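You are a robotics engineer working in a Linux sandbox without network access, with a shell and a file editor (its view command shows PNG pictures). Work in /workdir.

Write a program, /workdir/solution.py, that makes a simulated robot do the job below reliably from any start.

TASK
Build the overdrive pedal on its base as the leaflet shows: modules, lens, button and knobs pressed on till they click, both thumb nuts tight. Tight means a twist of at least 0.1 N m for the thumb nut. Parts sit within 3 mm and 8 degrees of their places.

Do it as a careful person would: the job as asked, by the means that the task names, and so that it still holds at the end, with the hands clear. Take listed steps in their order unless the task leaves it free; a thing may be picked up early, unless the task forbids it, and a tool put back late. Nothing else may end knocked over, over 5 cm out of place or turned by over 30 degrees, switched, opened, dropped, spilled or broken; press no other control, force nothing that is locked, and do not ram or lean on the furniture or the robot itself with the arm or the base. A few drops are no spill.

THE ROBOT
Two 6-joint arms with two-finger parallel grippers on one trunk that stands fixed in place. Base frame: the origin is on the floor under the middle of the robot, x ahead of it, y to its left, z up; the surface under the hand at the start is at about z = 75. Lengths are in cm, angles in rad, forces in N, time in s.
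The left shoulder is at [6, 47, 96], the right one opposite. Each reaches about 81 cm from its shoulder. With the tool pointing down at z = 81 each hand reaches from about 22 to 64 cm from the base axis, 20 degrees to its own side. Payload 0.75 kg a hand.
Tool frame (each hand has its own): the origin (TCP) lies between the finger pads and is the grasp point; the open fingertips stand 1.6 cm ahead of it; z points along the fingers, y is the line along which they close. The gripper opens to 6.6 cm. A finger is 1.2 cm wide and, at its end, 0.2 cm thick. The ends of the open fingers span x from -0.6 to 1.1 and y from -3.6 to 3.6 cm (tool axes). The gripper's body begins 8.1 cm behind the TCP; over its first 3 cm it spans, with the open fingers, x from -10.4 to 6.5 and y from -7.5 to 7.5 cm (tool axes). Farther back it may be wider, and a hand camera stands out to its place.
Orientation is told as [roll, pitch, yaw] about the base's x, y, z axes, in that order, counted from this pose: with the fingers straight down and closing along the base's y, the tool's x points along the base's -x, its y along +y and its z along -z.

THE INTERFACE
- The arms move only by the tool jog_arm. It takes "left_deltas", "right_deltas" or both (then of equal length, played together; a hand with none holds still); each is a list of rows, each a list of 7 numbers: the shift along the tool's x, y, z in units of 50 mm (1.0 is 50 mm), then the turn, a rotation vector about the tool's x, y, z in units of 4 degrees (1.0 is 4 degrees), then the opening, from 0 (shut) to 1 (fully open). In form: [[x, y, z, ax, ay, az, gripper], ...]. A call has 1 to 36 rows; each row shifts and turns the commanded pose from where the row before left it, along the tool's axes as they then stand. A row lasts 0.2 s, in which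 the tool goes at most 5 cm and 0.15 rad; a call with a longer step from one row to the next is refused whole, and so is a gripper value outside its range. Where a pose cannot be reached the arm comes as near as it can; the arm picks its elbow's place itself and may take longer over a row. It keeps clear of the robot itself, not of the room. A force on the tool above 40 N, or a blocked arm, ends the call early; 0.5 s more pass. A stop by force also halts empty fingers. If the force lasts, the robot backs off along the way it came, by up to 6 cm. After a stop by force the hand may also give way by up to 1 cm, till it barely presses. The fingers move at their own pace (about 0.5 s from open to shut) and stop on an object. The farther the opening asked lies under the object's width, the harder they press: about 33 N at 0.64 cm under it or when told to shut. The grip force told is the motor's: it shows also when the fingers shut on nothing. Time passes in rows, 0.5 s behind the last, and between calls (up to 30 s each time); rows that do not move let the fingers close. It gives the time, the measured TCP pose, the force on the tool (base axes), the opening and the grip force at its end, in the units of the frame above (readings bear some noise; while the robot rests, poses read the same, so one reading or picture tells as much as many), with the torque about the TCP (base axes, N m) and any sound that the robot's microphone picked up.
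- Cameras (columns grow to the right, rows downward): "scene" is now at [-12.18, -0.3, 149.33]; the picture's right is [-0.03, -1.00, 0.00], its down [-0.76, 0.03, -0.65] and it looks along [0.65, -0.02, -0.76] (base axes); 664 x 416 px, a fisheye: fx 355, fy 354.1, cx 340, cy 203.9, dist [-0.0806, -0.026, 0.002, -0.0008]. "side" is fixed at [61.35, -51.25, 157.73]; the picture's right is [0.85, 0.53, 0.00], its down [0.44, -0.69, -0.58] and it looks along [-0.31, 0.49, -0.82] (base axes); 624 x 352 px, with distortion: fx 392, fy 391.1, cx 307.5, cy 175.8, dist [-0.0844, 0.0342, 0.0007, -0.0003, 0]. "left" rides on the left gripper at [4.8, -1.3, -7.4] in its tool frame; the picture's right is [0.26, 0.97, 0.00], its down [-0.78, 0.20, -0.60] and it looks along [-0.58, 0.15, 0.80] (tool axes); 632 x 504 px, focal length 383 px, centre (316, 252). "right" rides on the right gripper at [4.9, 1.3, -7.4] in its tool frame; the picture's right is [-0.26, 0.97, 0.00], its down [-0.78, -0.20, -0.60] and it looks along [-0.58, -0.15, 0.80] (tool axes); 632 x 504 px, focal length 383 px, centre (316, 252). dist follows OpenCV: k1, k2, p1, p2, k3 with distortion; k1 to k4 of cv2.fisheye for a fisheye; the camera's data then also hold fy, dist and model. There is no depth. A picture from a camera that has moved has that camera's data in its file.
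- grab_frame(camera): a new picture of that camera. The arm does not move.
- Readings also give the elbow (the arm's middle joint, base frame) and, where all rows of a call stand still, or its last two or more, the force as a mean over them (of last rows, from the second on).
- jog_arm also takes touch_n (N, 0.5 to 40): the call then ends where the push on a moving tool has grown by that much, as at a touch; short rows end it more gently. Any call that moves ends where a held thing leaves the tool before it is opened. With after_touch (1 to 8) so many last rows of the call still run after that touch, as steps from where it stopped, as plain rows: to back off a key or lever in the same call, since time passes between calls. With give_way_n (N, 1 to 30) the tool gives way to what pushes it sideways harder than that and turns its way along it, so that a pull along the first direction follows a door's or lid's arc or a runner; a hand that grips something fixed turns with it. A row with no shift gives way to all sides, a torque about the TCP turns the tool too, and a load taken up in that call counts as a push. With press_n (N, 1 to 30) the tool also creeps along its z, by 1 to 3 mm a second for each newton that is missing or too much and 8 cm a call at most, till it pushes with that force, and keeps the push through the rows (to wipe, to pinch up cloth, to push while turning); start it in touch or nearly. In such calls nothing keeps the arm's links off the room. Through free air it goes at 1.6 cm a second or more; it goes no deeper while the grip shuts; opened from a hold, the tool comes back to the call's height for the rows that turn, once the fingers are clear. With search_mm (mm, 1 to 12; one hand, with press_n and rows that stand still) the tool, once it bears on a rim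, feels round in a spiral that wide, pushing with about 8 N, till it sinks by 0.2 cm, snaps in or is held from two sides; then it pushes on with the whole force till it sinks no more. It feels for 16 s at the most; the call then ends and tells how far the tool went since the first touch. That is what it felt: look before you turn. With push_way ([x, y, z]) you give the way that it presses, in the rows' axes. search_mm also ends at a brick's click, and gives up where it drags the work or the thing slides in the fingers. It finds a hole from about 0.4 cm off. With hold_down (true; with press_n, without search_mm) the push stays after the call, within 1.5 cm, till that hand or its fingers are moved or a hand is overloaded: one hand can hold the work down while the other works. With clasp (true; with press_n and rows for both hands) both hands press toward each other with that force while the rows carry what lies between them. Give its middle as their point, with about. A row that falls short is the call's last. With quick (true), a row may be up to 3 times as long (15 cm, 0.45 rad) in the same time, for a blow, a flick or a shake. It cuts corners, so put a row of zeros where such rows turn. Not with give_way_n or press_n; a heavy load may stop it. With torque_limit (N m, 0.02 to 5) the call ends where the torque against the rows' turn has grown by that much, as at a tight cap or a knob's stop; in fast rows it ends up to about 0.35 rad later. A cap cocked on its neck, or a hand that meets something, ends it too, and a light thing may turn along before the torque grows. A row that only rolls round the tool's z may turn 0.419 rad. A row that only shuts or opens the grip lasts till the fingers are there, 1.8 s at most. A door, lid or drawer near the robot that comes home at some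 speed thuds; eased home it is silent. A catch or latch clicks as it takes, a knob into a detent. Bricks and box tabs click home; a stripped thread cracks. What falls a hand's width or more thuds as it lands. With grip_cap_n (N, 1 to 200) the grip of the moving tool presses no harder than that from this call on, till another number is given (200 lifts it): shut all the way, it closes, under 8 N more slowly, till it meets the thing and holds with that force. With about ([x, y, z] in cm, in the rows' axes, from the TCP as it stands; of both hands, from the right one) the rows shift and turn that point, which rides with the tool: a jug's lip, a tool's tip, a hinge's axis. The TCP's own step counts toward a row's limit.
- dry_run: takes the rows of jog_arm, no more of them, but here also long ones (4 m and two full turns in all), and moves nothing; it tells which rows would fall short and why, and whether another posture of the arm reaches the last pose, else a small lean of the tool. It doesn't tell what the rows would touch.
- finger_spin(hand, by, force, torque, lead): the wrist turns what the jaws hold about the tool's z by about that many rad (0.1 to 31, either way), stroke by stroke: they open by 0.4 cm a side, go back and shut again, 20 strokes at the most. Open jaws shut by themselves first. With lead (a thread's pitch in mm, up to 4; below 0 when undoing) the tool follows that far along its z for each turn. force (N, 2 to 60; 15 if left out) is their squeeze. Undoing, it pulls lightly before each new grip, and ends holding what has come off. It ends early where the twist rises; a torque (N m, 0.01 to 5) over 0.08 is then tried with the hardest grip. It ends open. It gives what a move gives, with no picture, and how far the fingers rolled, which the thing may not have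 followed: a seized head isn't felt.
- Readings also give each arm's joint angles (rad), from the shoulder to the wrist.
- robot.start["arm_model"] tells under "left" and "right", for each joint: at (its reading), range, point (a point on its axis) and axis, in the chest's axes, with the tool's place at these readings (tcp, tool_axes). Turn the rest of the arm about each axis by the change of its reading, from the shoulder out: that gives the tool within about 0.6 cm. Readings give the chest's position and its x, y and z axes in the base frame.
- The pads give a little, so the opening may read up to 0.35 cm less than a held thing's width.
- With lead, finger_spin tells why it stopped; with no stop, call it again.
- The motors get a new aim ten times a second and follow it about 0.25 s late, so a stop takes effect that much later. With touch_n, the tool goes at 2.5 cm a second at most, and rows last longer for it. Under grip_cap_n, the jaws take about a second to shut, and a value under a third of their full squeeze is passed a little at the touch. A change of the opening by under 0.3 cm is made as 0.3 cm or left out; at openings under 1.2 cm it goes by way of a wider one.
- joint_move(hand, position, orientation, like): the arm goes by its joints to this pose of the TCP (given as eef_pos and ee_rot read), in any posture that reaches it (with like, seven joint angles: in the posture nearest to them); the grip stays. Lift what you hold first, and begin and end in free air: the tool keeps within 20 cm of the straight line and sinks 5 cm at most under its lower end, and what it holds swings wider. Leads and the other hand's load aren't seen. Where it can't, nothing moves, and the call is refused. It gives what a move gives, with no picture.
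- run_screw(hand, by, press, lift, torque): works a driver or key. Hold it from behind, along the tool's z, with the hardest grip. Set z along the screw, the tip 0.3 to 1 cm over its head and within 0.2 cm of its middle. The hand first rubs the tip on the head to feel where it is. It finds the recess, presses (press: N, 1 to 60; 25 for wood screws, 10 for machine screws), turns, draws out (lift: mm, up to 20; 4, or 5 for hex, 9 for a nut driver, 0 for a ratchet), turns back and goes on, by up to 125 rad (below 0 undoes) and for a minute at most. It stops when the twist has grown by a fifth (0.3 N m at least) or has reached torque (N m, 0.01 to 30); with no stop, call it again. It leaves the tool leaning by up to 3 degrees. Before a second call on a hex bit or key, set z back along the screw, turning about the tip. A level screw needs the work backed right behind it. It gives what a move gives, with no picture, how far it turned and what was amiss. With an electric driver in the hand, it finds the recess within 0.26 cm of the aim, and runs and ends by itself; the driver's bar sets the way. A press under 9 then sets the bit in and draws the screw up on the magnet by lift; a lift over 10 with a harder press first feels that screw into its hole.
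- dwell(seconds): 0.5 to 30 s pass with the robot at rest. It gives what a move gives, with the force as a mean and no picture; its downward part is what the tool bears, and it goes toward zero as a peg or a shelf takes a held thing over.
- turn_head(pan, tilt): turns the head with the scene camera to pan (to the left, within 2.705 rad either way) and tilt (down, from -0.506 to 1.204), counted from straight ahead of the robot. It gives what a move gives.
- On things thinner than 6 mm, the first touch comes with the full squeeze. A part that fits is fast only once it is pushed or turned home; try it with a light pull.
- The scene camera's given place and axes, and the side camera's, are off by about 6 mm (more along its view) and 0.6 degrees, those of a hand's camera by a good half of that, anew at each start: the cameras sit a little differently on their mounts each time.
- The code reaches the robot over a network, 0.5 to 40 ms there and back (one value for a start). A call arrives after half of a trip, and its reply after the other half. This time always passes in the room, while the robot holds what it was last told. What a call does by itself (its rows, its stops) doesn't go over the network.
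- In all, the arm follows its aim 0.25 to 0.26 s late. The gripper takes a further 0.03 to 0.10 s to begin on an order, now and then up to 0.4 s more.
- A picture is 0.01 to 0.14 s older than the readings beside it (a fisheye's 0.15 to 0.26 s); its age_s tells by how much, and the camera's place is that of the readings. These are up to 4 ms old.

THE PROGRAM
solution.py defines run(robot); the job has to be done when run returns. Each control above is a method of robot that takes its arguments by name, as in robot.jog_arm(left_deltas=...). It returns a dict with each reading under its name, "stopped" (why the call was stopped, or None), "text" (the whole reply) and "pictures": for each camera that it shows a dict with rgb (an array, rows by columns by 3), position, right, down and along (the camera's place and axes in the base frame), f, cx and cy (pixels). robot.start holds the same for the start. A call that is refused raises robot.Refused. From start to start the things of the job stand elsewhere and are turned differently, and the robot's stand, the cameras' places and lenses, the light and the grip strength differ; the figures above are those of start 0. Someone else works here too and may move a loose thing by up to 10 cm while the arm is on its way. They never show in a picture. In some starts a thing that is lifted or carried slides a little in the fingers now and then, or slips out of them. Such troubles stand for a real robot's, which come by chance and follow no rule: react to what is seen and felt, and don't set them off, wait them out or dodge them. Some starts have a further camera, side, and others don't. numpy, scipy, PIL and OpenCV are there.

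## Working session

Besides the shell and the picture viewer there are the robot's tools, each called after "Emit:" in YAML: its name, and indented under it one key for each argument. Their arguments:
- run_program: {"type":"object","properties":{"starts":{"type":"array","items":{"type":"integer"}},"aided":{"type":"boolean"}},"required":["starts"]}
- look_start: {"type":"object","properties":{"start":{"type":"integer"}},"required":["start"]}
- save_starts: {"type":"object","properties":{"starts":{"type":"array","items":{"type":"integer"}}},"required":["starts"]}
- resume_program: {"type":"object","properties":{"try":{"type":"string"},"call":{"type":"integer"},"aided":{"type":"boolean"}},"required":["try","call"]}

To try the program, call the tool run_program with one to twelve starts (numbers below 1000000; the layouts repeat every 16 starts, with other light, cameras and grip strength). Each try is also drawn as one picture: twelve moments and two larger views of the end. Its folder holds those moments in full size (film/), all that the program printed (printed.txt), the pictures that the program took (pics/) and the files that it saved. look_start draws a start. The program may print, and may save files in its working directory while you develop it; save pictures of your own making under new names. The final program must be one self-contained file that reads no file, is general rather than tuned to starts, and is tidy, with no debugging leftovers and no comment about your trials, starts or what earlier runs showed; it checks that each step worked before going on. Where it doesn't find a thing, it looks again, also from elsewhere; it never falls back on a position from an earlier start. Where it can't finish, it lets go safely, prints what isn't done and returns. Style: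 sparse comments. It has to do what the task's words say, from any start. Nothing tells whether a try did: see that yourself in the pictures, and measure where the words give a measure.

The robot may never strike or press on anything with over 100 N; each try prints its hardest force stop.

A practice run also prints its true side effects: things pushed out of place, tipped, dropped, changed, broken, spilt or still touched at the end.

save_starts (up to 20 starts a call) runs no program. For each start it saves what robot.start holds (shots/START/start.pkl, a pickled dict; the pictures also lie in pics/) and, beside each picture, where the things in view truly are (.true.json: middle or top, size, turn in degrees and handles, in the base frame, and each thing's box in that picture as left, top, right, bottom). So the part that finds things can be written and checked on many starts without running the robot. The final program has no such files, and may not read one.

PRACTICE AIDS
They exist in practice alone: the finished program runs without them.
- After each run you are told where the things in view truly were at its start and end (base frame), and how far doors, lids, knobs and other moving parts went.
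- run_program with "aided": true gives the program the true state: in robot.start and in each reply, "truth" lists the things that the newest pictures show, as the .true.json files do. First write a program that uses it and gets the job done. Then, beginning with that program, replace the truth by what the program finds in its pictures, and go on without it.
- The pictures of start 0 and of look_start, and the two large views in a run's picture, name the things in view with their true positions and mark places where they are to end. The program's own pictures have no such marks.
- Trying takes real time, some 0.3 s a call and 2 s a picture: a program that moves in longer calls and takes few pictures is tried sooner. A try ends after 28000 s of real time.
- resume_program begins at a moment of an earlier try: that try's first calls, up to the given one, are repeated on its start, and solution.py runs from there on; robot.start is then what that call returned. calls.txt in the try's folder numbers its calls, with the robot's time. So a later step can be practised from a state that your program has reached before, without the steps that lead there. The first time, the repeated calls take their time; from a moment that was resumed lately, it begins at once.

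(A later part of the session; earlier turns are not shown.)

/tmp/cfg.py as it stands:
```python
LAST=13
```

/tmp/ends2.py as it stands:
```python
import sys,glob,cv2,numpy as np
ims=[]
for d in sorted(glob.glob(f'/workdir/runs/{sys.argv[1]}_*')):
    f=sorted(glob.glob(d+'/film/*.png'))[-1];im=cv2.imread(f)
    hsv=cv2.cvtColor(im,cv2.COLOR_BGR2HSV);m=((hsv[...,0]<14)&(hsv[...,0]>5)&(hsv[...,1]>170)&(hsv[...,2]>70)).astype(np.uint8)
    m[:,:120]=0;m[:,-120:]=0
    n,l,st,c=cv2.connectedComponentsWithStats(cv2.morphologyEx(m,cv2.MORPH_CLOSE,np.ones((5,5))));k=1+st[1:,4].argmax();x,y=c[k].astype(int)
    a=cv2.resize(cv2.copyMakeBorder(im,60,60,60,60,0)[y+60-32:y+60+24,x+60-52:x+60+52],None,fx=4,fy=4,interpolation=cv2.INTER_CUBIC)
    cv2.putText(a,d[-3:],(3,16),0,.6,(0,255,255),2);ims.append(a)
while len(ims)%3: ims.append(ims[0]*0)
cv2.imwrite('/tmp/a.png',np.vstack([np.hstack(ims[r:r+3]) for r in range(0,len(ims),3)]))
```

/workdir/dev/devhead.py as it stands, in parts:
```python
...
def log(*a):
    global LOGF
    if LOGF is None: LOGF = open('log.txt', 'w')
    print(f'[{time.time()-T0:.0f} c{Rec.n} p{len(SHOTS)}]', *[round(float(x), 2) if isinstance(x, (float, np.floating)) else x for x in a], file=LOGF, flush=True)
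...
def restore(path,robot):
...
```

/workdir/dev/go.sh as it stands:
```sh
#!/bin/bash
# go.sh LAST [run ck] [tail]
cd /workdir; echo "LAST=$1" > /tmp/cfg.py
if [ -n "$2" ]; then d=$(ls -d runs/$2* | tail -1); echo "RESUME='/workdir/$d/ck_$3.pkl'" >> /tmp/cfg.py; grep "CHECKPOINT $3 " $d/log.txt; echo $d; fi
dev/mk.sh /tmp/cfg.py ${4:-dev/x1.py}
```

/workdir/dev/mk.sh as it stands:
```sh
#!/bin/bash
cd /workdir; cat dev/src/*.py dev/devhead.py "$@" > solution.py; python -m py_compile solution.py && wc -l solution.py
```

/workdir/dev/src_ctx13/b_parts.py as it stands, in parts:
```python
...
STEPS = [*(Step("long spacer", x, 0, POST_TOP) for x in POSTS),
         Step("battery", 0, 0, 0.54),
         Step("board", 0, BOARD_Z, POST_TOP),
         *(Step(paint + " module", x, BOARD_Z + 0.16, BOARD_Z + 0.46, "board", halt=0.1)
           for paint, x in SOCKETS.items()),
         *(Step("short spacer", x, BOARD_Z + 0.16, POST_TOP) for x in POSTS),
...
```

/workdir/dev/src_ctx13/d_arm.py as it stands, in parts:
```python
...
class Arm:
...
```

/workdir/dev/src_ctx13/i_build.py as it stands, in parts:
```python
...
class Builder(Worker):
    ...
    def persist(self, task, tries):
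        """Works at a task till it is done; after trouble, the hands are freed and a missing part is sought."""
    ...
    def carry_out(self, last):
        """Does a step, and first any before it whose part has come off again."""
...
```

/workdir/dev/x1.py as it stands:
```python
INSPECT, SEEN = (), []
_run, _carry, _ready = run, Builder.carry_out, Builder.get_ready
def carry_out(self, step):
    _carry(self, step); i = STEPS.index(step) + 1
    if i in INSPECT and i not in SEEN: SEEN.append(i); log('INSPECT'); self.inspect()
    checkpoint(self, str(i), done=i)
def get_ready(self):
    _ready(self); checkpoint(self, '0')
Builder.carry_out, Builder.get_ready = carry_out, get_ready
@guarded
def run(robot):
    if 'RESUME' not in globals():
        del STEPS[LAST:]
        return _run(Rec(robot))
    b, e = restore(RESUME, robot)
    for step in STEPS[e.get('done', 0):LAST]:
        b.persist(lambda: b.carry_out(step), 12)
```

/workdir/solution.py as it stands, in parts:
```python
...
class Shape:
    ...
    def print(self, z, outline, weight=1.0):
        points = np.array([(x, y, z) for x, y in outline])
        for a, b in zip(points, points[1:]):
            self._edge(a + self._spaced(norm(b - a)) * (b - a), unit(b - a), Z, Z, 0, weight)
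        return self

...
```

```bash
cd /workdir; cp dev/final_049.py solution.py; for s in 230 208; do echo == $s; grep "stance\|stroke" runs/051_start$s/log.txt | tail -22 | sed 's/  */ /g; s/np.float64//g; s/stroke//' | cut -d']' -f2- | cut -c1-190; done; grep -n -i "stop" runs/051_start208/log.txt | cut -c1-220 | head
```

```text
== 230
  38.3 True [-0.32 -0.27 -0.27] [-0.03 -0.11 -0.27] [ 0.7 -0.9 0.6] [-0.09 0.06 -0.18] 0.0 1.6 ('T', [47.7, 19.5, 81.0], 75.0, 0)
 stance 1.1 30.0
  2.2 False [ 1.26 -0.21 -2.81] [-0.29 -2.36 -2.27] [-5.9 4. 1. ] [ 0.08 -0.09 0.03] -12.48 1.52 ('T', [47.7, 0.5, 81.5], -71.0, 0)
  4.4 False [ 1.25 -1.14 -1.15] [-0.34 -3.5 4.21] [-6.7 6.6 5.3] [ 0.06 -0.03 0.04] -16.57 1.6 ('T', [47.8, 0.4, 81.4], 163.0, 1)
  6.6 False [ 0.91 -0.32 0.08] [ 0.01 -2.43 1.09] [-7.4 5.7 1.7] [-0.07 -0.02 0.05] -23.62 1.52 ('T', [47.7, 0.4, 81.4], 36.0, 1)
  8.8 False [ 1.39 -1.28 3.52] [ 0.37 -2.48 4.02] [-8.7 7.7 4.4] [0.03 0.04 0.03] -25.83 1.6 ('T', [47.7, 0.4, 81.4], -89.0, 1)
  11.0 False [ 0.81 -2.12 0.21] [ 0.85 -1.49 0.51] [-6.4 4.1 2. ] [-0.05 -0.04 0.07] -26.56 1.52 ('T', [47.8, 0.4, 81.4], 144.0, 1)
  13.2 False [-0.01 0.32 1.91] [ 1.04 -0.56 1.93] [-7.5 5.9 3.8] [ 0. -0.07 0.04] -16.04 1.6 ('T', [47.8, 0.4, 81.3], 20.0, 0)
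  15.4 False [ 0.96 -0.03 1.68] [ 0.62 -1.06 1.49] [-7.3 6.2 2.8] [-0.04 -0.01 0.04] -23.57 1.52 ('T', [47.8, 0.4, 81.3], -107.0, 0)
  17.6 False [ 0.93 -0.22 -0.14] [-0.16 -1.45 0.19] [-6.5 5.4 2.2] [-0.04 -0.04 0.06] -18.76 1.6 ('T', [47.7, 0.5, 81.3], 129.0, 0)
  19.8 False [ 1.37 -0.07 -0.09] [-0.02 -1.59 0.45] [-5. 4.7 1.3] [-0.11 -0.13 0.06] -18.9 1.52 ('T', [47.7, 0.5, 81.2], 1.0, 0)
  22.0 False [ 0.69 -0.86 0.71] [ 0.35 -1.36 0.52] [-7.2 5.5 3.4] [ 0.09 -0.03 0.05] -12.95 1.56 ('T', [47.8, 0.4, 81.2], -122.0, 1)
  24.2 False [ 1.1 -0.68 -0.22] [-0.02 -1.27 -0.46] [-5.2 4.1 1.7] [ 0.02 -0.1 0.09] -16.52 1.52 ('T', [47.7, 0.5, 81.2], 111.0, 0)
  26.4 False [-0.36 0.35 0.49] [1. 0.2 0.55] [-5.9 5.6 2.9] [-0.05 -0.04 0.03] -16.97 1.56 ('T', [47.8, 0.5, 81.1], -12.0, 0)
  28.6 False [ 1.12 0.67 -0.77] [-0.24 -0.97 -0.44] [-5.6 4.3 1.7] [ 0.05 -0.09 0.05] -10.18 1.56 ('T', [47.7, 0.5, 81.1], -140.0, 0)
  30.8 False [ 1.27 0.65 -0.25] [-0.51 -1.17 -0.07] [-5.7 4.2 2.7] [-0.05 -0.1 0.04] -15.89 1.56 ('T', [47.7, 0.5, 81.1], 98.0, 0)
  33.0 False [ 0.42 0.31 -0.68] [ 0.03 -0.36 -1.05] [-6.5 4.9 1. ] [-0.11 -0.05 0.04] -17.47 1.56 ('T', [47.7, 0.5, 81.1], -29.0, 0)
  35.2 False [ 1.02 0.65 -0.63] [-0.4 -0.85 -0.54] [-5.7 3.5 1.8] [-0.05 -0.09 0.07] -18.79 1.52 ('T', [47.7, 0.6, 81.0], -151.0, 0)
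  37.4 False [ 0.03 -0.53 0.05] [ 0.36 -0.61 -0.4 ] [-6. 5.9 2.6] [-0.06 -0.07 0.05] -20.85 1.56 ('T', [47.8, 0.5, 81.0], 82.0, 1)
  38.18 True [ 1. -0.33 -0.91] [-1.19 0.16 -0.11] [ 1.6 -1.1 0.9] [-0.2 -0.08 -0.1 ] 0.0 1.52 ('T', [47.6, 0.6, 81.1], 39.0, 1)
  38.55 True [-0.3 -0.89 0.33] [-0.03 -0.96 -0.21] [-1.7 0.7 2.9] [-0.04 0.03 -0.08] 0.0 1.52 ('T', [47.7, 0.5, 81.0], 20.0, 0)
  38.55 True [ 0.27 -0.02 1.43] [-0.37 0.01 2.21] [ 1.1 -1.2 0. ] [-0.09 -0.06 -0.06] 0.0 1.6 ('T', [47.6, 0.6, 81.0], 20.0, 0)
== 208
 stance 2.5 0.0
  5.0 False [-0.46 -0.09 0.66] [-0.16 -0.32 -0.21] [ 1. -2. 6.8] [-0.07 0.01 0.01] -10.99 1.52 ('T', [42.7, 14.5, 81.4], 29.0, 0)
  10.0 False [-0.65 0.82 -1.48] [-1.59 -0.15 -2.25] [-0.7 -0.4 6.6] [-0.07 -0.02 0.03] -6.89 1.52 ('T', [42.6, 14.6, 81.3], 103.0, 0)
  15.0 False [ 0.28 -1.34 0.6 ] [ 0.98 -0.07 -0.59] [0.5 0. 6.2] [-0.01 0.01 0.03] -7.23 1.52 ('T', [42.7, 14.5, 81.3], 176.0, 0)
  20.0 False [-0.12 -0.48 -1.18] [ 0.34 -0.09 -1.64] [-1.1 0.2 -0.4] [-0.04 -0.09 -0.01] -6.01 1.52 ('T', [42.6, 14.6, 81.2], -111.0, 0)
  25.0 False [ 0.6 -0.47 0.28] [ 0.21 -0.13 0.12] [ 1.1 -0.8 -0.3] [-0.05 -0.13 0.07] -1.36 1.52 ('T', [42.7, 14.6, 81.2], -38.0, 0)
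  30.0 False [ 0.68 -0.63 0.65] [ 0.23 -0.08 0.02] [ 0.3 0. -4.5] [-0.08 -0.14 0.04] -10.69 1.52 ('T', [42.7, 14.5, 81.1], 34.0, 0)
  35.0 False [-0.48 -1.33 0.44] [-0.11 -0.02 0.12] [ 0. -0.7 0.6] [0.08 0.06 0.08] -7.47 1.52 ('T', [42.6, 14.6, 81.1], 105.0, 1)
  37.82 True [-1.03 -0.13 -0.04] [-1.43 -0.26 -0.26] [0.6 0. 0.1] [ 0.02 -0.01 -0.18] 0.0 1.52 ('T', [42.6, 14.6, 81.0], -59.0, 1)
  38.0 True [0.56 0.44 0.59] [-0.37 -0.25 0.4 ] [0.7 0.4 0.6] [ 0.02 -0.11 -0.09] 0.0 1.52 ('T', [42.6, 14.6, 81.0], -69.0, 0)
  38.13 True [-0.09 -0.04 1.04] [ 0.21 -0.54 0.99] [-1. 0.3 -0.1] [ 0.09 -0.17 -0.03] 0.0 1.52 ('T', [42.7, 14.6, 81.0], -69.0, 0)
 stance 2.5 0.0
  5.0 False [-0.32 0.26 -0.38] [ 0.47 -1.22 -1.55] [-0.3 -0.7 7.8] [ 0.01 -0.08 0.06] 8.24 1.52 ('T', [42.6, -4.5, 81.4], 123.0, 0)
  10.0 False [ 0.16 1.08 -0.66] [ 0.95 0.21 -1.37] [-0.9 -1. 6.2] [-0.01 -0.13 0.06] 10.32 1.52 ('T', [42.6, -4.5, 81.3], -163.0, 0)
  15.0 False [-1.1 -0.46 -0.52] [ 0.96 -2.35 -0.69] [-0.3 -1.7 4.4] [ 0.13 -0.11 0.05] 10.63 1.52 ('T', [42.6, -4.5, 81.3], -91.0, 0)
  20.0 False [ 0.03 -0.07 -0.72] [ 0.5 -0.3 0.01] [-1.5 -2.4 -0.3] [-0.06 -0.16 0.05] 15.14 1.52 ('T', [42.6, -4.5, 81.3], -18.0, 0)
  25.0 False [-0.48 -1.33 -1.3 ] [ 0.17 -1.62 -1.46] [-0.6 -0.6 0.1] [0.07 0.08 0.04] 9.72 1.52 ('T', [42.6, -4.6, 81.2], 53.0, 0)
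  30.0 False [-0.7 0.65 1.12] [ 1.55 -1.51 0.54] [-1.1 -2.2 0.2] [ 0.05 -0.05 0.03] 4.36 1.52 ('T', [42.7, -4.5, 81.1], 125.0, 0)
  35.0 False [ 0.3 -0.72 0.12] [ 1.23 -1.91 -0.71] [-0.9 -0.5 -0.7] [ 0.12 -0.02 0.05] 5.61 1.52 ('T', [42.7, -4.6, 81.0], -164.0, 0)
  37.68 True [ 1.25 0.65 -0.48] [ 0.07 -0.77 -1.03] [0.3 0. 0.3] [ 0.02 0.01 -0.13] 0.0 1.52 ('T', [42.6, -4.5, 81.0], 41.0, 0)
  38.18 False [0.74 1.29 0.44] [2.16 0.61 0.56] [3.1 1.5 1.7] [-0.06 -0.04 0.13] 23.09 1.56 ('T', [42.6, -4.5, 81.0], 28.0, 0)
  38.21 True [ 1.09 -1.13 0.35] [ 0.78 -1.38 0.01] [-1.4 -1.9 3.6] [-0.01 -0.03 -0.23] 0.0 1.52 ('T', [42.7, -4.5, 81.0], 29.0, 0)
496:[1649 c747 p258]   < jog_arm {'torque_limit': 0.09} stopped in row 13 (left hand): the torque grew by the amount asked; the commanded pose is now the measured one stopped in row 13 (left hand): the torque grew by the
498:[1667 c753 p258]   < jog_arm {'torque_limit': 0.2} stopped in row 6 (left hand): the torque grew by the amount asked; the commanded pose is now the measured one stopped in row 6 (left hand): the torque grew by the am
500:[1679 c757 p258]   < jog_arm {'torque_limit': 0.11} stopped in row 5 (left hand): the torque grew by the amount asked; the commanded pose is now the measured one stopped in row 5 (left hand): the torque grew by the a
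530:[1968 c842 p274]   < jog_arm {'torque_limit': 0.09} stopped in row 12 (right hand): the torque grew by the amount asked; the commanded pose is now the measured one stopped in row 12 (right hand): the torque grew by t
533:[1998 c853 p274]   < jog_arm {'torque_limit': 0.11} stopped in row 3 (right hand): the torque grew by the amount asked; the commanded pose is now the measured one stopped in row 3 (right hand): the torque grew by the
560:[2098 c894 p287]   < jog_arm {} stopped in row 4 (right hand): the force on the tool passed its limit at 40 N (the readings are from after the stop); the commanded pose is now the measured one heard: snap / stopped i
```

```bash
cd /workdir; ls runs/051_start230 | grep -v "^im" | tr '\n' ' '; sed -n 1,81p dev/devhead.py
```

```text
calls.txt ck_0.pkl ck_1.pkl ck_10.pkl ck_11.pkl ck_12.pkl ck_13.pkl ck_2.pkl ck_3.pkl ck_4.pkl ck_5.pkl ck_6.pkl ck_7.pkl ck_8.pkl ck_9.pkl film film.png log.txt moves.pkl pics printed.txt shots.pkl solution.py 

# ==== DEV
import pickle, time, traceback, os
np.set_printoptions(precision=2, suppress=True, linewidth=200)
LOGF = None
SHOTS = []
MOVES = []
T0 = time.time()
def log(*a):
    global LOGF
    if LOGF is None: LOGF = open('log.txt', 'w')
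    print(f'[{time.time()-T0:.0f} c{Rec.n} p{len(SHOTS)}]', *[round(float(x), 2) if isinstance(x, (float, np.floating)) else x for x in a], file=LOGF, flush=True)
class Rec:
    n = 0; truth = None
    def __init__(s, r): s.r = r; s.start = r.start; s.Refused = r.Refused; Rec.truth = r.start.get('truth')
    def __getattr__(s, k):
        if k.startswith('__') or k == 'r': raise AttributeError(k)
        def f(**kw):
            o = getattr(s.r, k)(**kw); Rec.n += 1
            if o.get('truth'): Rec.truth = o['truth']
            extra = [l for l in o['text'].split('\n') if not l.startswith(('clock', 'left_', 'right_', 'chest', 'head pan', 'truth', 'stops so far')) and 'joints allow' not in l]
            if k != 'grab_frame' and (o.get('stopped') or any(l.strip() for l in extra)): log('  <', k, {a: b for a, b in kw.items() if 'deltas' not in a}, o.get('stopped'), ' / '.join(extra)[:400])
            return o
        return f
_look = Bench.look
def look(self, arm, picture=None):
    v = _look(self, arm, picture)
    cv2.imwrite(f'im{len(SHOTS):04d}.png', v.rgb[..., ::-1])
    SHOTS.append(dict(arm=arm.name, q=arm.q, slack=arm.slack, width=arm.width, pose=v.pose, view=v, truth=Rec.truth, call=Rec.n, balance=v.balance, mount=arm.mount,
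        other=(self.other(arm).tool(), self.other(arm).width), things=[(t.kind, t.pose) for t in self.things], held=[(a.name, a.held.kind, a.hold) for a in self.arms if a.held]))
    for s in SHOTS[:-4]:
        if 'view' in s: s['final'] = s.pop('view').pose
    return v
Bench.look = look
def dump():
    pickle.dump(MOVES, open('moves.pkl', 'wb'))
    pickle.dump([{**{k: v for k, v in s.items() if k != 'view'}, **({'final': s['view'].pose} if 'view' in s else {})} for s in SHOTS], open('shots.pkl', 'wb'))
def describe(m):
    out=[]
    for P in (m.source, m.target):
        T=P@inv(m.hold);out.append(f'({T[0,3]:.1f},{T[1,3]:.1f}) yaw {np.arctan2(-T[1,0],-T[0,0])/DEG:.0f} pitch {-np.arcsin(T[2,0])/DEG:.0f} st {m.arm.stretch(T):.1f}')
    return ' -> '.join(out)+f' w {m.width} open {m.opening:.1f} hold {m.hold[:3,3].round(2)}'
VERBOSE=False
import sys, types, io
def _named():
    d={('s',k):v for k,v in SHAPES.items()};d.update({('k',k):v for k,v in KINDS.items()});d.update({('o',k):v.oriented for k,v in KINDS.items()});d.update({('p',i):v for i,v in enumerate(STEPS)});d.update({('g',k):globals()[k] for k in('BASE','RAILS','PEG','PLATE','NEST','TRUNK')});return d
class _P(pickle.Pickler):
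    def persistent_id(s,o):
        if isinstance(o,Rec): return ('r',0)
        if isinstance(o,(View,Fit,Stop)): return ('n',getattr(o,'seated',None))
        if isinstance(o,type) and o.__name__ in globals() and globals()[o.__name__] is o: return ('c',o.__name__)
        if isinstance(o,(Shape,Kind,Step)):
            for k,v in _named().items():
                if v is o: return k
def checkpoint(b,name,**extra):
    _P(open(f'ck_{name}.pkl','wb')).dump((Rec.n,b,extra));log('CHECKPOINT',name,'call',Rec.n);dump()
def restore(path,robot):
    rec=Rec(robot)
    class U(pickle.Unpickler):
        def persistent_load(s,k): return rec if k[0]=='r' else types.SimpleNamespace(seated=k[1]) if k[0]=='n' else globals()[k[1]] if k[0]=='c' else _named()[tuple(k)]
    Rec.n,b,extra=U(open(path,'rb')).load();b.__class__=globals().get('Builder',Worker)
    for t in b.things:
        if 'sort' not in t.__dict__:
            t.sort=KINDS.get(t.kind);t.step=None
            if t.fitted: t.step=min((s for s in STEPS if s.kind==t.kind),key=lambda s:norm(b.place_of(s)[:3,3]-t.pose[:3,3]));t.pose=b.place_of(t.step)
    if 'failed' not in b.__dict__: b.failed=[];b.trying=None;b.things.append(Thing('trunk',shift(*b.arms[0].shoulder*(1,0,1)),TRUNK))
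    for a in b.arms:
        a.popped = False
        if 'gain' not in a.__dict__: a.gain=0.5;a.clicked=False;a.clasp=a.width
    return b,extra
def truth(*names):
    return [(t['name'][-12:],t['centre'],t.get('yaw'),t.get('tilt'),t.get('foot_top_z')) for t in Rec.truth or [] if any(n in t['name'] for n in names)]
def guarded(f):
    def run(robot):
        global T0; T0 = time.time()
        try: f(robot)
        except Exception: log(traceback.format_exc()); print(traceback.format_exc()[-400:])
        dump(); import resource; print(round(time.time() - T0), 's; cpu', round(time.process_time()), 'MB', resource.getrusage(0).ru_maxrss // 1000)
    return run
NAMES = dict(battery='battery', board='board', cover='cover', nut='nut', lens='lens', button='button', knob='knob')
```

```bash
cd /workdir; cat > /tmp/probe_tail.py <<'E'
@guarded
def run(robot):
    b, e = restore(RESUME, robot)
    _follow, _grip = Arm.follow, Arm.grip
    def follow(self, path, pace=3.5, free=True, **o):
        r = _follow(self, path, pace, free, **o)
        if len(path) == 11: log('    swing', 'shut' if self.opening == 0 else 'open', self.force, (self.aim - self.q) * 1e3)
        return r
    def grip(self, opening, **o):
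        _grip(self, opening, **o); log('    grip', opening, self.force)
    Arm.follow, Arm.grip = follow, grip
    for step in STEPS[e.get('done', 0):LAST]:
        b.persist(lambda: b.carry_out(step), 12)
E
dev/go.sh 12 051_start230 11 /tmp/probe_tail.py
```

```text
[1859 c809 p276] CHECKPOINT 11 call 809
runs/051_start230
2450 solution.py
```

Emit:
resume_program:
  try: "051_start230"
  call: 809
  aided: true

```text
start 230: the program ran to its end; ended at 1688 s after 144 calls; force stops 0; side effects: none; picture: runs/052_start230/film.png
truly, at the start (base frame, cm): block battery middle [42.3, -11.9, 76.7], turned 95.0 degrees; long spacer middle [38.4, 20.8, 76.8], turned 51.0 degrees; long spacer middle [38.3, -0.3, 76.8], turned 36.0 degrees; pedal circuit board middle [57.0, 10.0, 78.8], turned -90.0 degrees; short spacer middle [36.5, 8.6, 75.6], turned 94.0 degrees; short spacer middle [49.9, 37.3, 76.7], turned -149.0 degrees; pedal cover middle [59.4, 41.9, 78.2], turned 93.0 degrees; tone module middle [48.2, -15.8, 76.5], turned -143.0 degrees; tone module middle [51.7, -17.4, 76.5], turned -61.0 degrees; tone module middle [58.1, -4.4, 76.5], turned 95.0 degrees; thumb nut middle [54.8, -4.1, 76.5], turned 93.0 degrees; thumb nut middle [47.6, -5.3, 76.5], turned 58.0 degrees; lamp lens middle [52.8, -7.8, 76.4], turned -98.0 degrees; foot button middle [56.4, -31.0, 76.5], turned 121.0 degrees; pedal knob middle [53.7, -11.9, 76.8], turned 10.0 degrees; pedal knob middle [47.7, -22.0, 76.8], turned 178.0 degrees
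truly, at the end (base frame, cm): block battery middle [47.6, 10.2, 77.2], turned -90.0 degrees; long spacer middle [47.7, 19.7, 77.3], turned 66.0 degrees; long spacer middle [47.6, 0.7, 77.3], turned 51.0 degrees; pedal circuit board middle [47.6, 10.2, 80.2], turned -90.0 degrees; short spacer middle [47.6, 0.7, 79.2], turned 160.0 degrees; pedal cover middle [47.6, 10.2, 78.7], turned -90.0 degrees; tone module middle [47.6, 14.9, 79.2], turned 90.0 degrees; tone module middle [47.6, 11.5, 79.2], turned -90.0 degrees; tone module middle [47.6, 7.0, 79.2], turned -90.0 degrees; thumb nut middle [47.7, 19.7, 81.0], turned 75.0 degrees; thumb nut middle [47.6, 0.7, 81.0], turned 39.0 degrees; foot button middle [56.3, -30.9, 76.5], turned 121.0 degrees; pedal knob middle [53.6, -11.8, 76.8], turned 10.0 degrees; pedal knob middle [47.6, -21.9, 76.8], turned 178.0 degrees; pedal knob middle [48.8, -10.4, 76.8], turned -43.0 degrees; pedal base middle [47.6, 10.2, 78.7], turned -90.0 degrees
756 s; cpu 11 MB 168
```

```bash
cd /workdir; cp dev/final_049.py solution.py; sed -n '/stance/,$p' runs/052_start230/log.txt | grep "swing\|grip\|stroke" | sed 's/  */ /g; s/np.float64//g' | cut -d']' -f2- | awk '/swing open/{printf "\n"} /stroke/{print_=$0; sub(/.*T.,/,"",print_); printf " %s %s %s",$2,$3,print_; next} {s=$0; sub(/\].*/,"]",s); gsub(/swing |grip /,"",s); printf "%s",s}' | cut -c1-200
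```

```text
 open [-2.8 3.7 1.1] 0 [-4. 5.5 0.6] shut [-5.7 5.4 1.2] 2.2 False  [47.7, 0.5, 81.5], -72.0, 1) 2.6 [-0.9 1.3 0.1]
 open [-4.4 4.2 1.2] 0 [-4.2 5.7 0.6] shut [-7.9 6.8 6.7] 4.4 False  [47.8, 0.4, 81.4], 162.0, 0) 2.6 [-2.5 1.2 -0.9]
 open [-2. 2. 0.6] 0 [-2.6 3. -0.6] shut [-7.1 6.7 4.1] 6.6 False  [47.7, 0.4, 81.4], 35.0, 0) 2.6 [ 3.9 -2.9 0. ]
 open [-2.7 5.1 -0.2] 0 [-1.4 3.2 0.3] shut [-5.5 4.5 1.9] 8.8 False  [47.7, 0.5, 81.4], -89.0, 1) 2.6 [ 1.1 -0.2 0. ]
 open [-3.5 4.3 1.1] 0 [0.2 0.1 0.4] shut [-5.6 4.7 2.7] 11.0 False  [47.7, 0.5, 81.3], 144.0, 0) 2.6 [ 5.2 -3. -0.8]
 open [-2.8 3.7 0.8] 0 [-2.6 3.1 0.8] shut [-6.3 5.8 2.6] 13.2 False  [47.7, 0.6, 81.3], 20.0, 0) 2.6 [ 3.9 -3.3 -0.4]
 open [-2.3 3.7 0.4] 0 [-1.8 4.9 -0.1] shut [-6.1 4.3 2. ] 15.4 False  [47.7, 0.6, 81.3], -107.0, 1) 2.6 [ 2.4 -1.9 -0.7]
 open [-2.6 4.4 -0.2] 0 [ 0. -0.3 0.4] shut [-7. 5.1 2.2] 17.6 False  [47.7, 0.6, 81.3], 129.0, 1) 2.6 [ 4. -2.5 -1.3]
 open [-2.8 4.1 0.2] 0 [-3.2 3.6 -0.8] shut [-6.6 4. 1.3] 19.8 False  [47.7, 0.6, 81.2], 1.0, 0) 2.6 [ 3.9 -3. 0.1]
 open [-2.3 4.2 -0.1] 0 [-1.1 3.2 -3.9] shut [-5.3 4.1 2. ] 22.0 False  [47.7, 0.6, 81.2], -124.0, 0) 2.6 [ 0.2 0. -1.3]
 open [-0.8 2. 0. ] 0 [-1.2 4.1 0. ] shut [-5.4 5. 1.2] 24.2 False  [47.7, 0.6, 81.2], 108.0, 0) 2.6 [ 4.7 -4.1 -0.3]
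 open [-3. 4.9 -0.2] 0 [-1.4 -1.6 0.5] shut [-6.6 4.7 2.1] 26.4 False  [47.7, 0.6, 81.2], -17.0, 1) 2.6 [ 1.9 -0.6 -0.3]
 open [-3.1 3.9 1.1] 0 [-1.7 2.3 0.8] shut [-6. 6.1 4. ] 28.6 False  [47.7, 0.6, 81.1], -143.0, 1) 2.6 [ 2.7 -2. -0.3]
 open [-3.5 4.9 0. ] 0 [-1.1 3. 0.3] shut [-6.5 4.2 1.2] 30.8 False  [47.7, 0.6, 81.1], 93.0, 1) 2.6 [ 5.1 -3.4 -1.1]
 open [-0.3 2. 0.1] 0 [-0.1 0.9 -0.5] shut [-6.4 5.4 3.5] 33.0 False  [47.7, 0.6, 81.1], -36.0, 0) 2.6 [ 4.5 -2.6 -1. ]
 open [-3.2 4.1 0.7] 0 [-1.2 0.6 0.7] shut [-5.2 3.9 1.3] 35.2 False  [47.6, 0.7, 81.0], -160.0, 0) 2.6 [ 3. -3.4 0.3]
 open [-2.9 4.8 1. ] 0 [-1.7 0.8 -0.2] shut [-6.4 4.7 2.1] 37.4 False  [47.7, 0.7, 81.0], 74.0, 1) 2.6 [ 4.3 -3.8 0.5]
 open [-2.5 3.5 -0.4] 0 [-1.3 3. -0.9] shut [-0.9 1.2 0.5] 37.78 True  [47.6, 0.7, 81.0], 53.0, 0) 2.6 [-1.6 1.8 -0.1]
 open [ 2.7 -2. -0.1] 0 [ 1.1 -0.5 0.3] shut [-3.5 2.7 1.6] 38.28 False  [47.6, 0.7, 81.0], 39.0, 0) 2.6 [-0.1 -0.9 0. ]
 open [-2.2 2.9 0.3] 0 [ 0.5 -0.2 -0.6] shut [ 0.5 -0.1 -0.1] 38.3 True  [47.6, 0.7, 81.0], 39.0, 0) 2.6 [-1.6 2.1 -0.5]
```

```bash
cd /workdir; cmp solution.py dev/final_049.py && echo same; grep -n "open(\|pickle\|truth\|imwrite\|imread\|log(\|# dev" solution.py | head; grep -n "^import\|^from" solution.py; grep -n -i "#.*\(start\|trial\|earlier\|run \)" solution.py | head; grep -c "print(" solution.py
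```

```text
same
437:    logs = np.log(rgb + 6)
1245:        shades = [np.log(trace.view.map("smooth").mean(2) + 10) for trace in traces]
2:import itertools
4:import cv2
5:import numpy as np
6:from scipy.spatial import ConvexHull
7
```

Emit:
run_program:
  starts: [241,243,246,249,250,255]

```text
start 241: the program ran to its end; ended at 1625 s after 977 calls; force stops 0; side effects: none; picture: runs/053_start241/film.png
truly, at the start (base frame, cm): block battery middle [34.5, -15.7, 76.7], turned -109.0 degrees; long spacer middle [36.1, 5.0, 76.8], turned 135.0 degrees; long spacer middle [45.6, 24.1, 76.8], turned 106.0 degrees; pedal circuit board middle [52.0, 0.0, 78.8], turned -90.0 degrees; short spacer middle [32.0, 15.6, 75.8], turned 136.0 degrees; short spacer middle [46.5, 14.1, 76.7], turned -64.0 degrees; pedal cover middle [51.8, 25.5, 78.2], turned -90.0 degrees; tone module middle [53.0, -12.6, 76.5], turned 72.0 degrees; tone module middle [51.1, -21.0, 76.5], turned 54.0 degrees; tone module middle [45.0, -30.2, 76.5], turned 65.0 degrees; thumb nut middle [48.8, -12.7, 76.5], turned 79.0 degrees; thumb nut middle [42.7, -26.0, 76.5], turned 17.0 degrees; lamp lens middle [53.8, -31.0, 76.4], turned -90.0 degrees; foot button middle [44.1, -35.2, 76.5], turned -169.0 degrees; pedal knob middle [52.9, -25.6, 76.8], turned 111.0 degrees; pedal knob middle [53.8, -17.4, 76.8], turned -93.0 degrees
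truly, at the end (base frame, cm): block battery middle [42.7, -0.1, 77.2], turned -89.0 degrees; long spacer middle [42.7, 9.4, 77.3], turned 149.0 degrees; pedal circuit board middle [42.7, 0.0, 80.2], turned -90.0 degrees; short spacer middle [42.7, -9.6, 79.2], turned 60.0 degrees; short spacer middle [42.8, 9.4, 79.2], turned -134.0 degrees; pedal cover middle [42.6, -0.1, 78.7], turned -90.0 degrees; tone module middle [42.7, 4.7, 79.2], turned 90.0 degrees; tone module middle [42.7, 1.3, 79.2], turned 89.0 degrees; tone module middle [42.7, -3.2, 79.2], turned -90.0 degrees; thumb nut middle [42.7, 9.4, 81.0], turned 44.0 degrees; thumb nut middle [42.7, -9.6, 81.0], turned 13.0 degrees; lamp lens middle [42.6, -3.5, 80.9], turned -15.0 degrees; foot button middle [42.7, -6.4, 81.9], turned -140.0 degrees; pedal knob middle [42.7, -0.4, 81.4], turned 148.0 degrees; pedal knob middle [42.7, 6.4, 81.4], turned -33.0 degrees; pedal knob middle [42.7, 3.0, 81.4], turned -61.0 degrees
Trying again, as the red module went missing.
Trying again, as the blue module did not click.
Trying again, as the knob went missing.
The pedal is built.

start 243: the program ran to its end; ended at 1545 s after 930 calls; force stops 0; side effects: none; picture: runs/053_start243/film.png
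truly, at the start (base frame, cm): block battery middle [39.9, -28.9, 76.7], turned 50.0 degrees; long spacer middle [36.1, 26.8, 76.8], turned 136.0 degrees; long spacer middle [50.8, 18.3, 76.8], turned -155.0 degrees; pedal circuit board middle [52.0, 0.0, 78.8], turned -90.0 degrees; short spacer middle [31.4, 8.8, 75.8], turned -115.0 degrees; short spacer middle [53.4, 33.4, 76.7], turned -9.0 degrees; pedal cover middle [46.3, 33.8, 78.2], turned -85.0 degrees; tone module middle [53.2, -12.8, 76.5], turned -154.0 degrees; tone module middle [53.8, -26.0, 76.6], turned -96.0 degrees; tone module middle [53.8, -16.0, 76.6], turned -87.0 degrees; thumb nut middle [43.1, -17.2, 76.5], turned -169.0 degrees; thumb nut middle [42.4, -21.0, 76.5], turned -90.0 degrees; lamp lens middle [53.8, -31.0, 76.4], turned -90.0 degrees; foot button middle [50.3, -38.4, 76.5], turned 47.0 degrees; pedal knob middle [47.7, -16.0, 76.8], turned -90.0 degrees; pedal knob middle [47.7, -21.4, 76.8], turned -90.0 degrees
truly, at the end (base frame, cm): block battery middle [42.7, -0.1, 77.2], turned -90.0 degrees; long spacer middle [42.7, -9.5, 77.3], turned 140.0 degrees; long spacer middle [42.6, 9.5, 77.3], turned -169.0 degrees; pedal circuit board middle [42.7, 0.0, 80.2], turned -90.0 degrees; short spacer middle [42.7, -9.5, 79.2], turned -71.0 degrees; pedal cover middle [42.6, 0.0, 78.7], turned -90.0 degrees; tone module middle [42.7, 4.7, 79.2], turned 90.0 degrees; tone module middle [42.7, 1.3, 79.2], turned -91.0 degrees; tone module middle [42.7, -3.2, 79.2], turned -90.0 degrees; thumb nut middle [42.7, 9.5, 81.0], turned 156.0 degrees; thumb nut middle [42.7, -9.5, 81.0], turned -99.0 degrees; lamp lens middle [42.6, -3.4, 80.9], turned -14.0 degrees; foot button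 middle [42.7, -6.4, 81.9], turned 76.0 degrees; pedal knob middle [42.6, 6.4, 81.4], turned -75.0 degrees; pedal knob middle [42.7, 3.0, 81.4], turned -60.0 degrees; pedal knob middle [42.7, -0.4, 81.4], turned 27.0 degrees
Trying again, as the red module did not click.
The pedal is built.

start 246: the program ran to its end; ended at 2108 s after 1194 calls; force stops 0; side effects: none; picture: runs/053_start246/film.png
truly, at the start (base frame, cm): block battery middle [42.3, -11.9, 76.7], turned 95.0 degrees; long spacer middle [38.4, 20.8, 76.8], turned 51.0 degrees; long spacer middle [38.3, -0.3, 76.8], turned 36.0 degrees; pedal circuit board middle [57.0, 10.0, 78.8], turned -90.0 degrees; short spacer middle [36.5, 8.6, 75.6], turned 94.0 degrees; short spacer middle [49.9, 37.3, 76.7], turned -149.0 degrees; pedal cover middle [59.4, 41.9, 78.2], turned 93.0 degrees; tone module middle [48.2, -15.8, 76.5], turned -143.0 degrees; tone module middle [51.7, -17.4, 76.5], turned -61.0 degrees; tone module middle [58.1, -4.4, 76.5], turned 95.0 degrees; thumb nut middle [54.8, -4.1, 76.5], turned 93.0 degrees; thumb nut middle [47.6, -5.3, 76.5], turned 58.0 degrees; lamp lens middle [52.8, -7.8, 76.4], turned -98.0 degrees; foot button middle [56.4, -31.0, 76.5], turned 121.0 degrees; pedal knob middle [53.7, -11.9, 76.8], turned 10.0 degrees; pedal knob middle [47.7, -22.0, 76.8], turned 178.0 degrees
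truly, at the end (base frame, cm): block battery middle [47.7, 10.0, 77.2], turned -91.0 degrees; long spacer middle [47.7, 19.4, 77.3], turned 64.0 degrees; pedal circuit board middle [47.7, 10.0, 80.2], turned -90.0 degrees; short spacer middle [47.6, 0.5, 79.2], turned 169.0 degrees; pedal cover middle [47.7, 10.0, 78.7], turned -90.0 degrees; tone module middle [47.7, 14.7, 79.2], turned 90.0 degrees; tone module middle [47.7, 11.3, 79.2], turned -90.0 degrees; tone module middle [47.7, 6.8, 79.2], turned -91.0 degrees; thumb nut middle [47.7, 19.4, 81.0], turned 86.0 degrees; thumb nut middle [47.7, 0.4, 81.0], turned -33.0 degrees; lamp lens middle [47.6, 6.6, 80.9], turned -85.0 degrees; foot button middle [47.7, 3.6, 81.9], turned 150.0 degrees; pedal knob middle [47.7, 13.0, 81.4], turned 36.0 degrees; pedal knob middle [47.7, 9.6, 81.4], turned -123.0 degrees; pedal knob middle [47.7, 16.4, 81.4], turned -27.0 degrees; letter middle [51.8, -45.0, 75.2], turned -178.0 degrees
truly, parts that move: adding machine zero key slides from 0 (shut) to 3 (open) mm: -0 at the start, -0 to -0 on the way, -0 at the end; adding machine one key slides from 0 (shut) to 3 (open) mm: -0 at the start, -0 to -0 on the way, -0 at the end; label printer print key slides from 0 (shut) to 3 (open) mm: -0 at the start, -0 to -0 on the way, -0 at the end; adding machine total key slides from 0 (shut) to 3 (open) mm: -0 at the start, -0 to -0 on the way, -0 at the end; adding machine plus key slides from 0 (shut) to 3 (open) mm: -0 at the start, -0 to -0 on the way, -0 at the end
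Trying again, as the long spacer went missing.
Trying again, as the yellow module did not click.
Trying again, as the blue module did not click.
The pedal is built.

start 249: the program ran to its end; ended at 1447 s after 887 calls; force stops 0; side effects: none; picture: runs/053_start249/film.png
truly, at the start (base frame, cm): block battery middle [38.4, -16.1, 76.7], turned 83.0 degrees; long spacer middle [35.5, 41.8, 76.8], turned 108.0 degrees; long spacer middle [45.8, 28.9, 76.8], turned 158.0 degrees; pedal circuit board middle [52.0, 15.0, 78.8], turned -90.0 degrees; short spacer middle [40.7, 44.2, 76.7], turned -94.0 degrees; pedal cover middle [53.6, 45.4, 78.2], turned -91.0 degrees; tone module middle [53.1, -5.2, 76.5], turned -67.0 degrees; tone module middle [45.7, -17.4, 76.5], turned 85.0 degrees; tone module middle [53.8, -1.0, 76.6], turned -87.0 degrees; thumb nut middle [49.9, -15.3, 76.5], turned 24.0 degrees; thumb nut middle [42.7, -9.7, 76.5], turned -54.0 degrees; lamp lens middle [45.4, -13.8, 76.4], turned 10.0 degrees; foot button middle [50.8, -25.6, 76.5], turned -156.0 degrees; pedal knob middle [47.7, -1.0, 76.8], turned -90.0 degrees; pedal knob middle [42.8, -2.3, 76.8], turned -134.0 degrees; pedal knob middle [50.9, -11.5, 76.8], turned -34.0 degrees
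truly, at the end (base frame, cm): block battery middle [42.7, 15.0, 77.2], turned -90.0 degrees; long spacer middle [42.7, 5.5, 77.3], turned 63.0 degrees; long spacer middle [42.7, 24.4, 77.3], turned 158.0 degrees; pedal circuit board middle [42.7, 15.0, 80.2], turned -90.0 degrees; short spacer middle [42.7, 5.5, 79.2], turned -155.0 degrees; pedal cover middle [42.7, 15.0, 78.7], turned -90.0 degrees; tone module middle [42.7, 19.7, 79.2], turned -90.0 degrees; tone module middle [42.7, 16.3, 79.2], turned 90.0 degrees; tone module middle [42.7, 11.8, 79.2], turned -90.0 degrees; thumb nut middle [42.7, 5.5, 81.0], turned 23.0 degrees; thumb nut middle [42.7, 24.5, 81.0], turned -77.0 degrees; foot button middle [42.7, 8.6, 81.9], turned -134.0 degrees; pedal knob middle [42.7, 21.4, 81.4], turned -75.0 degrees; pedal knob middle [42.7, 18.0, 81.4], turned -133.0 degrees; pedal knob middle [42.7, 14.6, 81.4], turned -4.0 degrees; letter middle [46.8, -40.0, 75.2], turned -178.0 degrees
truly, parts that move: adding machine zero key slides from 0 (shut) to 3 (open) mm: -0 at the start, -0 to -0 on the way, -0 at the end; adding machine one key slides from 0 (shut) to 3 (open) mm: -0 at the start, -0 to -0 on the way, -0 at the end; adding machine total key slides from 0 (shut) to 3 (open) mm: -0 at the start, -0 to -0 on the way, -0 at the end
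The pedal is built.

start 250: the program ran to its end; ended at 1557 s after 931 calls; force stops 0; side effects: none; picture: runs/053_start250/film.png
truly, at the start (base frame, cm): block battery middle [35.5, -8.9, 76.7], turned 108.0 degrees; long spacer middle [36.6, 1.3, 76.8], turned -67.0 degrees; long spacer middle [46.6, 15.2, 76.8], turned 0.0 degrees; pedal circuit board middle [52.0, 0.0, 78.8], turned -90.0 degrees; short spacer middle [34.1, 20.3, 76.7], turned 66.0 degrees; short spacer middle [45.5, 27.0, 76.7], turned -134.0 degrees; pedal cover middle [51.8, 25.5, 78.2], turned -90.0 degrees; tone module middle [43.4, -25.5, 76.5], turned -78.0 degrees; tone module middle [47.8, -12.7, 76.5], turned 89.0 degrees; tone module middle [50.3, -30.6, 76.5], turned -109.0 degrees; thumb nut middle [44.1, -13.3, 76.5], turned -79.0 degrees; thumb nut middle [50.1, -27.3, 76.5], turned -86.0 degrees; lamp lens middle [45.3, -20.3, 76.4], turned 77.0 degrees; foot button middle [44.8, -41.1, 76.5], turned 34.0 degrees; pedal knob middle [47.7, -16.0, 76.8], turned -90.0 degrees; pedal knob middle [53.3, -18.5, 76.8], turned 104.0 degrees
truly, at the end (base frame, cm): block battery middle [42.6, -0.1, 77.2], turned -90.0 degrees; long spacer middle [42.7, -9.6, 77.3], turned -93.0 degrees; long spacer middle [42.7, 9.4, 77.3], turned -56.0 degrees; pedal circuit board middle [42.6, 0.0, 80.2], turned -90.0 degrees; short spacer middle [42.7, 9.4, 79.2], turned 51.0 degrees; short spacer middle [42.7, -9.6, 79.2], turned 152.0 degrees; pedal cover middle [42.6, -0.1, 78.7], turned -90.0 degrees; tone module middle [42.6, 4.7, 79.2], turned 90.0 degrees; tone module middle [42.6, 1.3, 79.2], turned 90.0 degrees; tone module middle [42.6, -3.2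, 79.2], turned 90.0 degrees; thumb nut middle [42.7, 9.4, 81.0], turned -131.0 degrees; thumb nut middle [42.7, -9.6, 81.0], turned -113.0 degrees; lamp lens middle [42.6, -3.5, 80.9], turned 137.0 degrees; foot button middle [42.6, -6.4, 81.9], turned 65.0 degrees; pedal knob middle [42.6, 6.4, 81.4], turned -76.0 degrees; pedal knob middle [42.6, 3.0, 81.4], turned 148.0 degrees
Trying again, as the red module went missing.
Trying again, as the blue module did not click.
The pedal is built.

start 255: the program ran to its end; ended at 1538 s after 938 calls; force stops 0; side effects: none; picture: runs/053_start255/film.png
truly, at the start (base frame, cm): block battery middle [41.0, -20.7, 76.7], turned 46.0 degrees; long spacer middle [29.1, 35.1, 75.9], turned 39.0 degrees; long spacer middle [49.9, 29.2, 76.8], turned 144.0 degrees; pedal circuit board middle [52.0, 15.0, 78.8], turned -90.0 degrees; short spacer middle [37.2, 17.9, 76.7], turned 105.0 degrees; short spacer middle [41.9, 38.2, 76.7], turned 134.0 degrees; pedal cover middle [50.9, 44.7, 78.2], turned -81.0 degrees; tone module middle [52.6, -7.8, 76.5], turned -62.0 degrees; tone module middle [53.8, -11.0, 76.6], turned -96.0 degrees; tone module middle [53.8, -1.0, 76.6], turned -87.0 degrees; thumb nut middle [46.4, -6.2, 76.5], turned 55.0 degrees; thumb nut middle [47.1, -2.5, 76.5], turned -119.0 degrees; lamp lens middle [50.9, -14.1, 76.4], turned 78.0 degrees; foot button middle [47.9, -20.9, 76.5], turned 163.0 degrees; pedal knob middle [43.0, -0.2, 76.8], turned 179.0 degrees; pedal knob middle [42.5, -10.7, 76.8], turned 90.0 degrees
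truly, at the end (base frame, cm): block battery middle [42.6, 15.1, 77.2], turned -90.0 degrees; long spacer middle [42.7, 5.6, 77.3], turned 27.0 degrees; long spacer middle [42.6, 24.6, 77.3], turned 129.0 degrees; pedal circuit board middle [42.6, 15.1, 80.2], turned -90.0 degrees; short spacer middle [42.7, 24.6, 79.2], turned 77.0 degrees; short spacer middle [42.6, 5.6, 79.2], turned 87.0 degrees; pedal cover middle [42.6, 15.1, 78.7], turned -90.0 degrees; tone module middle [42.7, 19.8, 79.2], turned -90.0 degrees; tone module middle [42.7, 16.4, 79.2], turned -90.0 degrees; tone module middle [42.6, 11.9, 79.2], turned -90.0 degrees; thumb nut middle [42.6, 5.6, 81.0], turned 66.0 degrees; thumb nut middle [42.6, 24.6, 81.0], turned -126.0 degrees; lamp lens middle [42.6, 11.7, 80.9], turned 91.0 degrees; foot button middle [42.6, 8.7, 81.9], turned 165.0 degrees; pedal knob middle [42.7, 21.5, 81.4], turned -165.0 degrees; pedal knob middle [42.7, 18.1, 81.4], turned 88.0 degrees
Trying again, as the cover went missing.
The pedal is built.
```

```bash
cd /workdir; python /tmp/ends2.py 053; cmp solution.py dev/final_049.py && echo same; cmp solution.py runs/053_start241/solution.py && echo same_as_run; cat runs/049_*/printed.txt runs/050_*/printed.txt runs/053_*/printed.txt | sort | uniq -c | sort -rn; echo; echo tries with missing: $(grep -l "went missing" runs/049_*/printed.txt runs/050_*/printed.txt runs/053_*/printed.txt | wc -l); echo tries with no click: $(grep -l "did not click" runs/049_*/printed.txt runs/050_*/printed.txt runs/053_*/printed.txt | wc -l)
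```

```text
same
same_as_run
     30 The pedal is built.
     13 Trying again, as the red module did not click.
     12 Trying again, as the blue module did not click.
      8 Trying again, as the yellow module did not click.
      6 Trying again, as the long spacer went missing.
      3 Trying again, as the knob went missing.
      2 Trying again, as the red module went missing.
      2 Trying again, as the cover went missing.
      2 Trying again, as no free way for the right arm.
      1 Trying again, as the yellow module went missing.
      1 Trying again, as the short spacer went missing.
      1 Trying again, as the nut went missing.
      1 Trying again, as the board went missing.
      1 Trying again, as the board is not seen in the fingers.
      1 Trying again, as the blue module went missing.
      1 Trying again, as the battery went missing.
      1 Trying again, as a nut was not caught.

tries with missing: 13
tries with no click: 22
```

View /tmp/a.png

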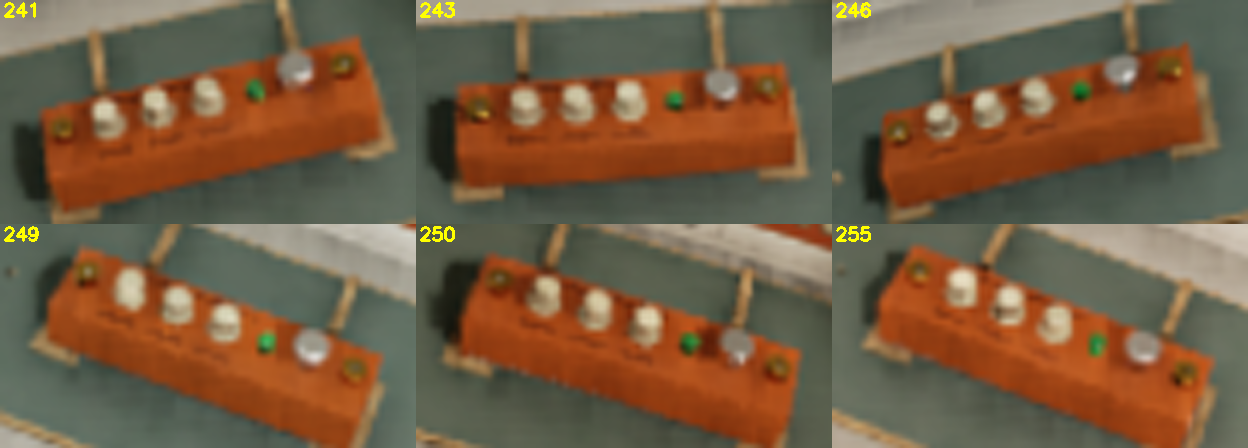

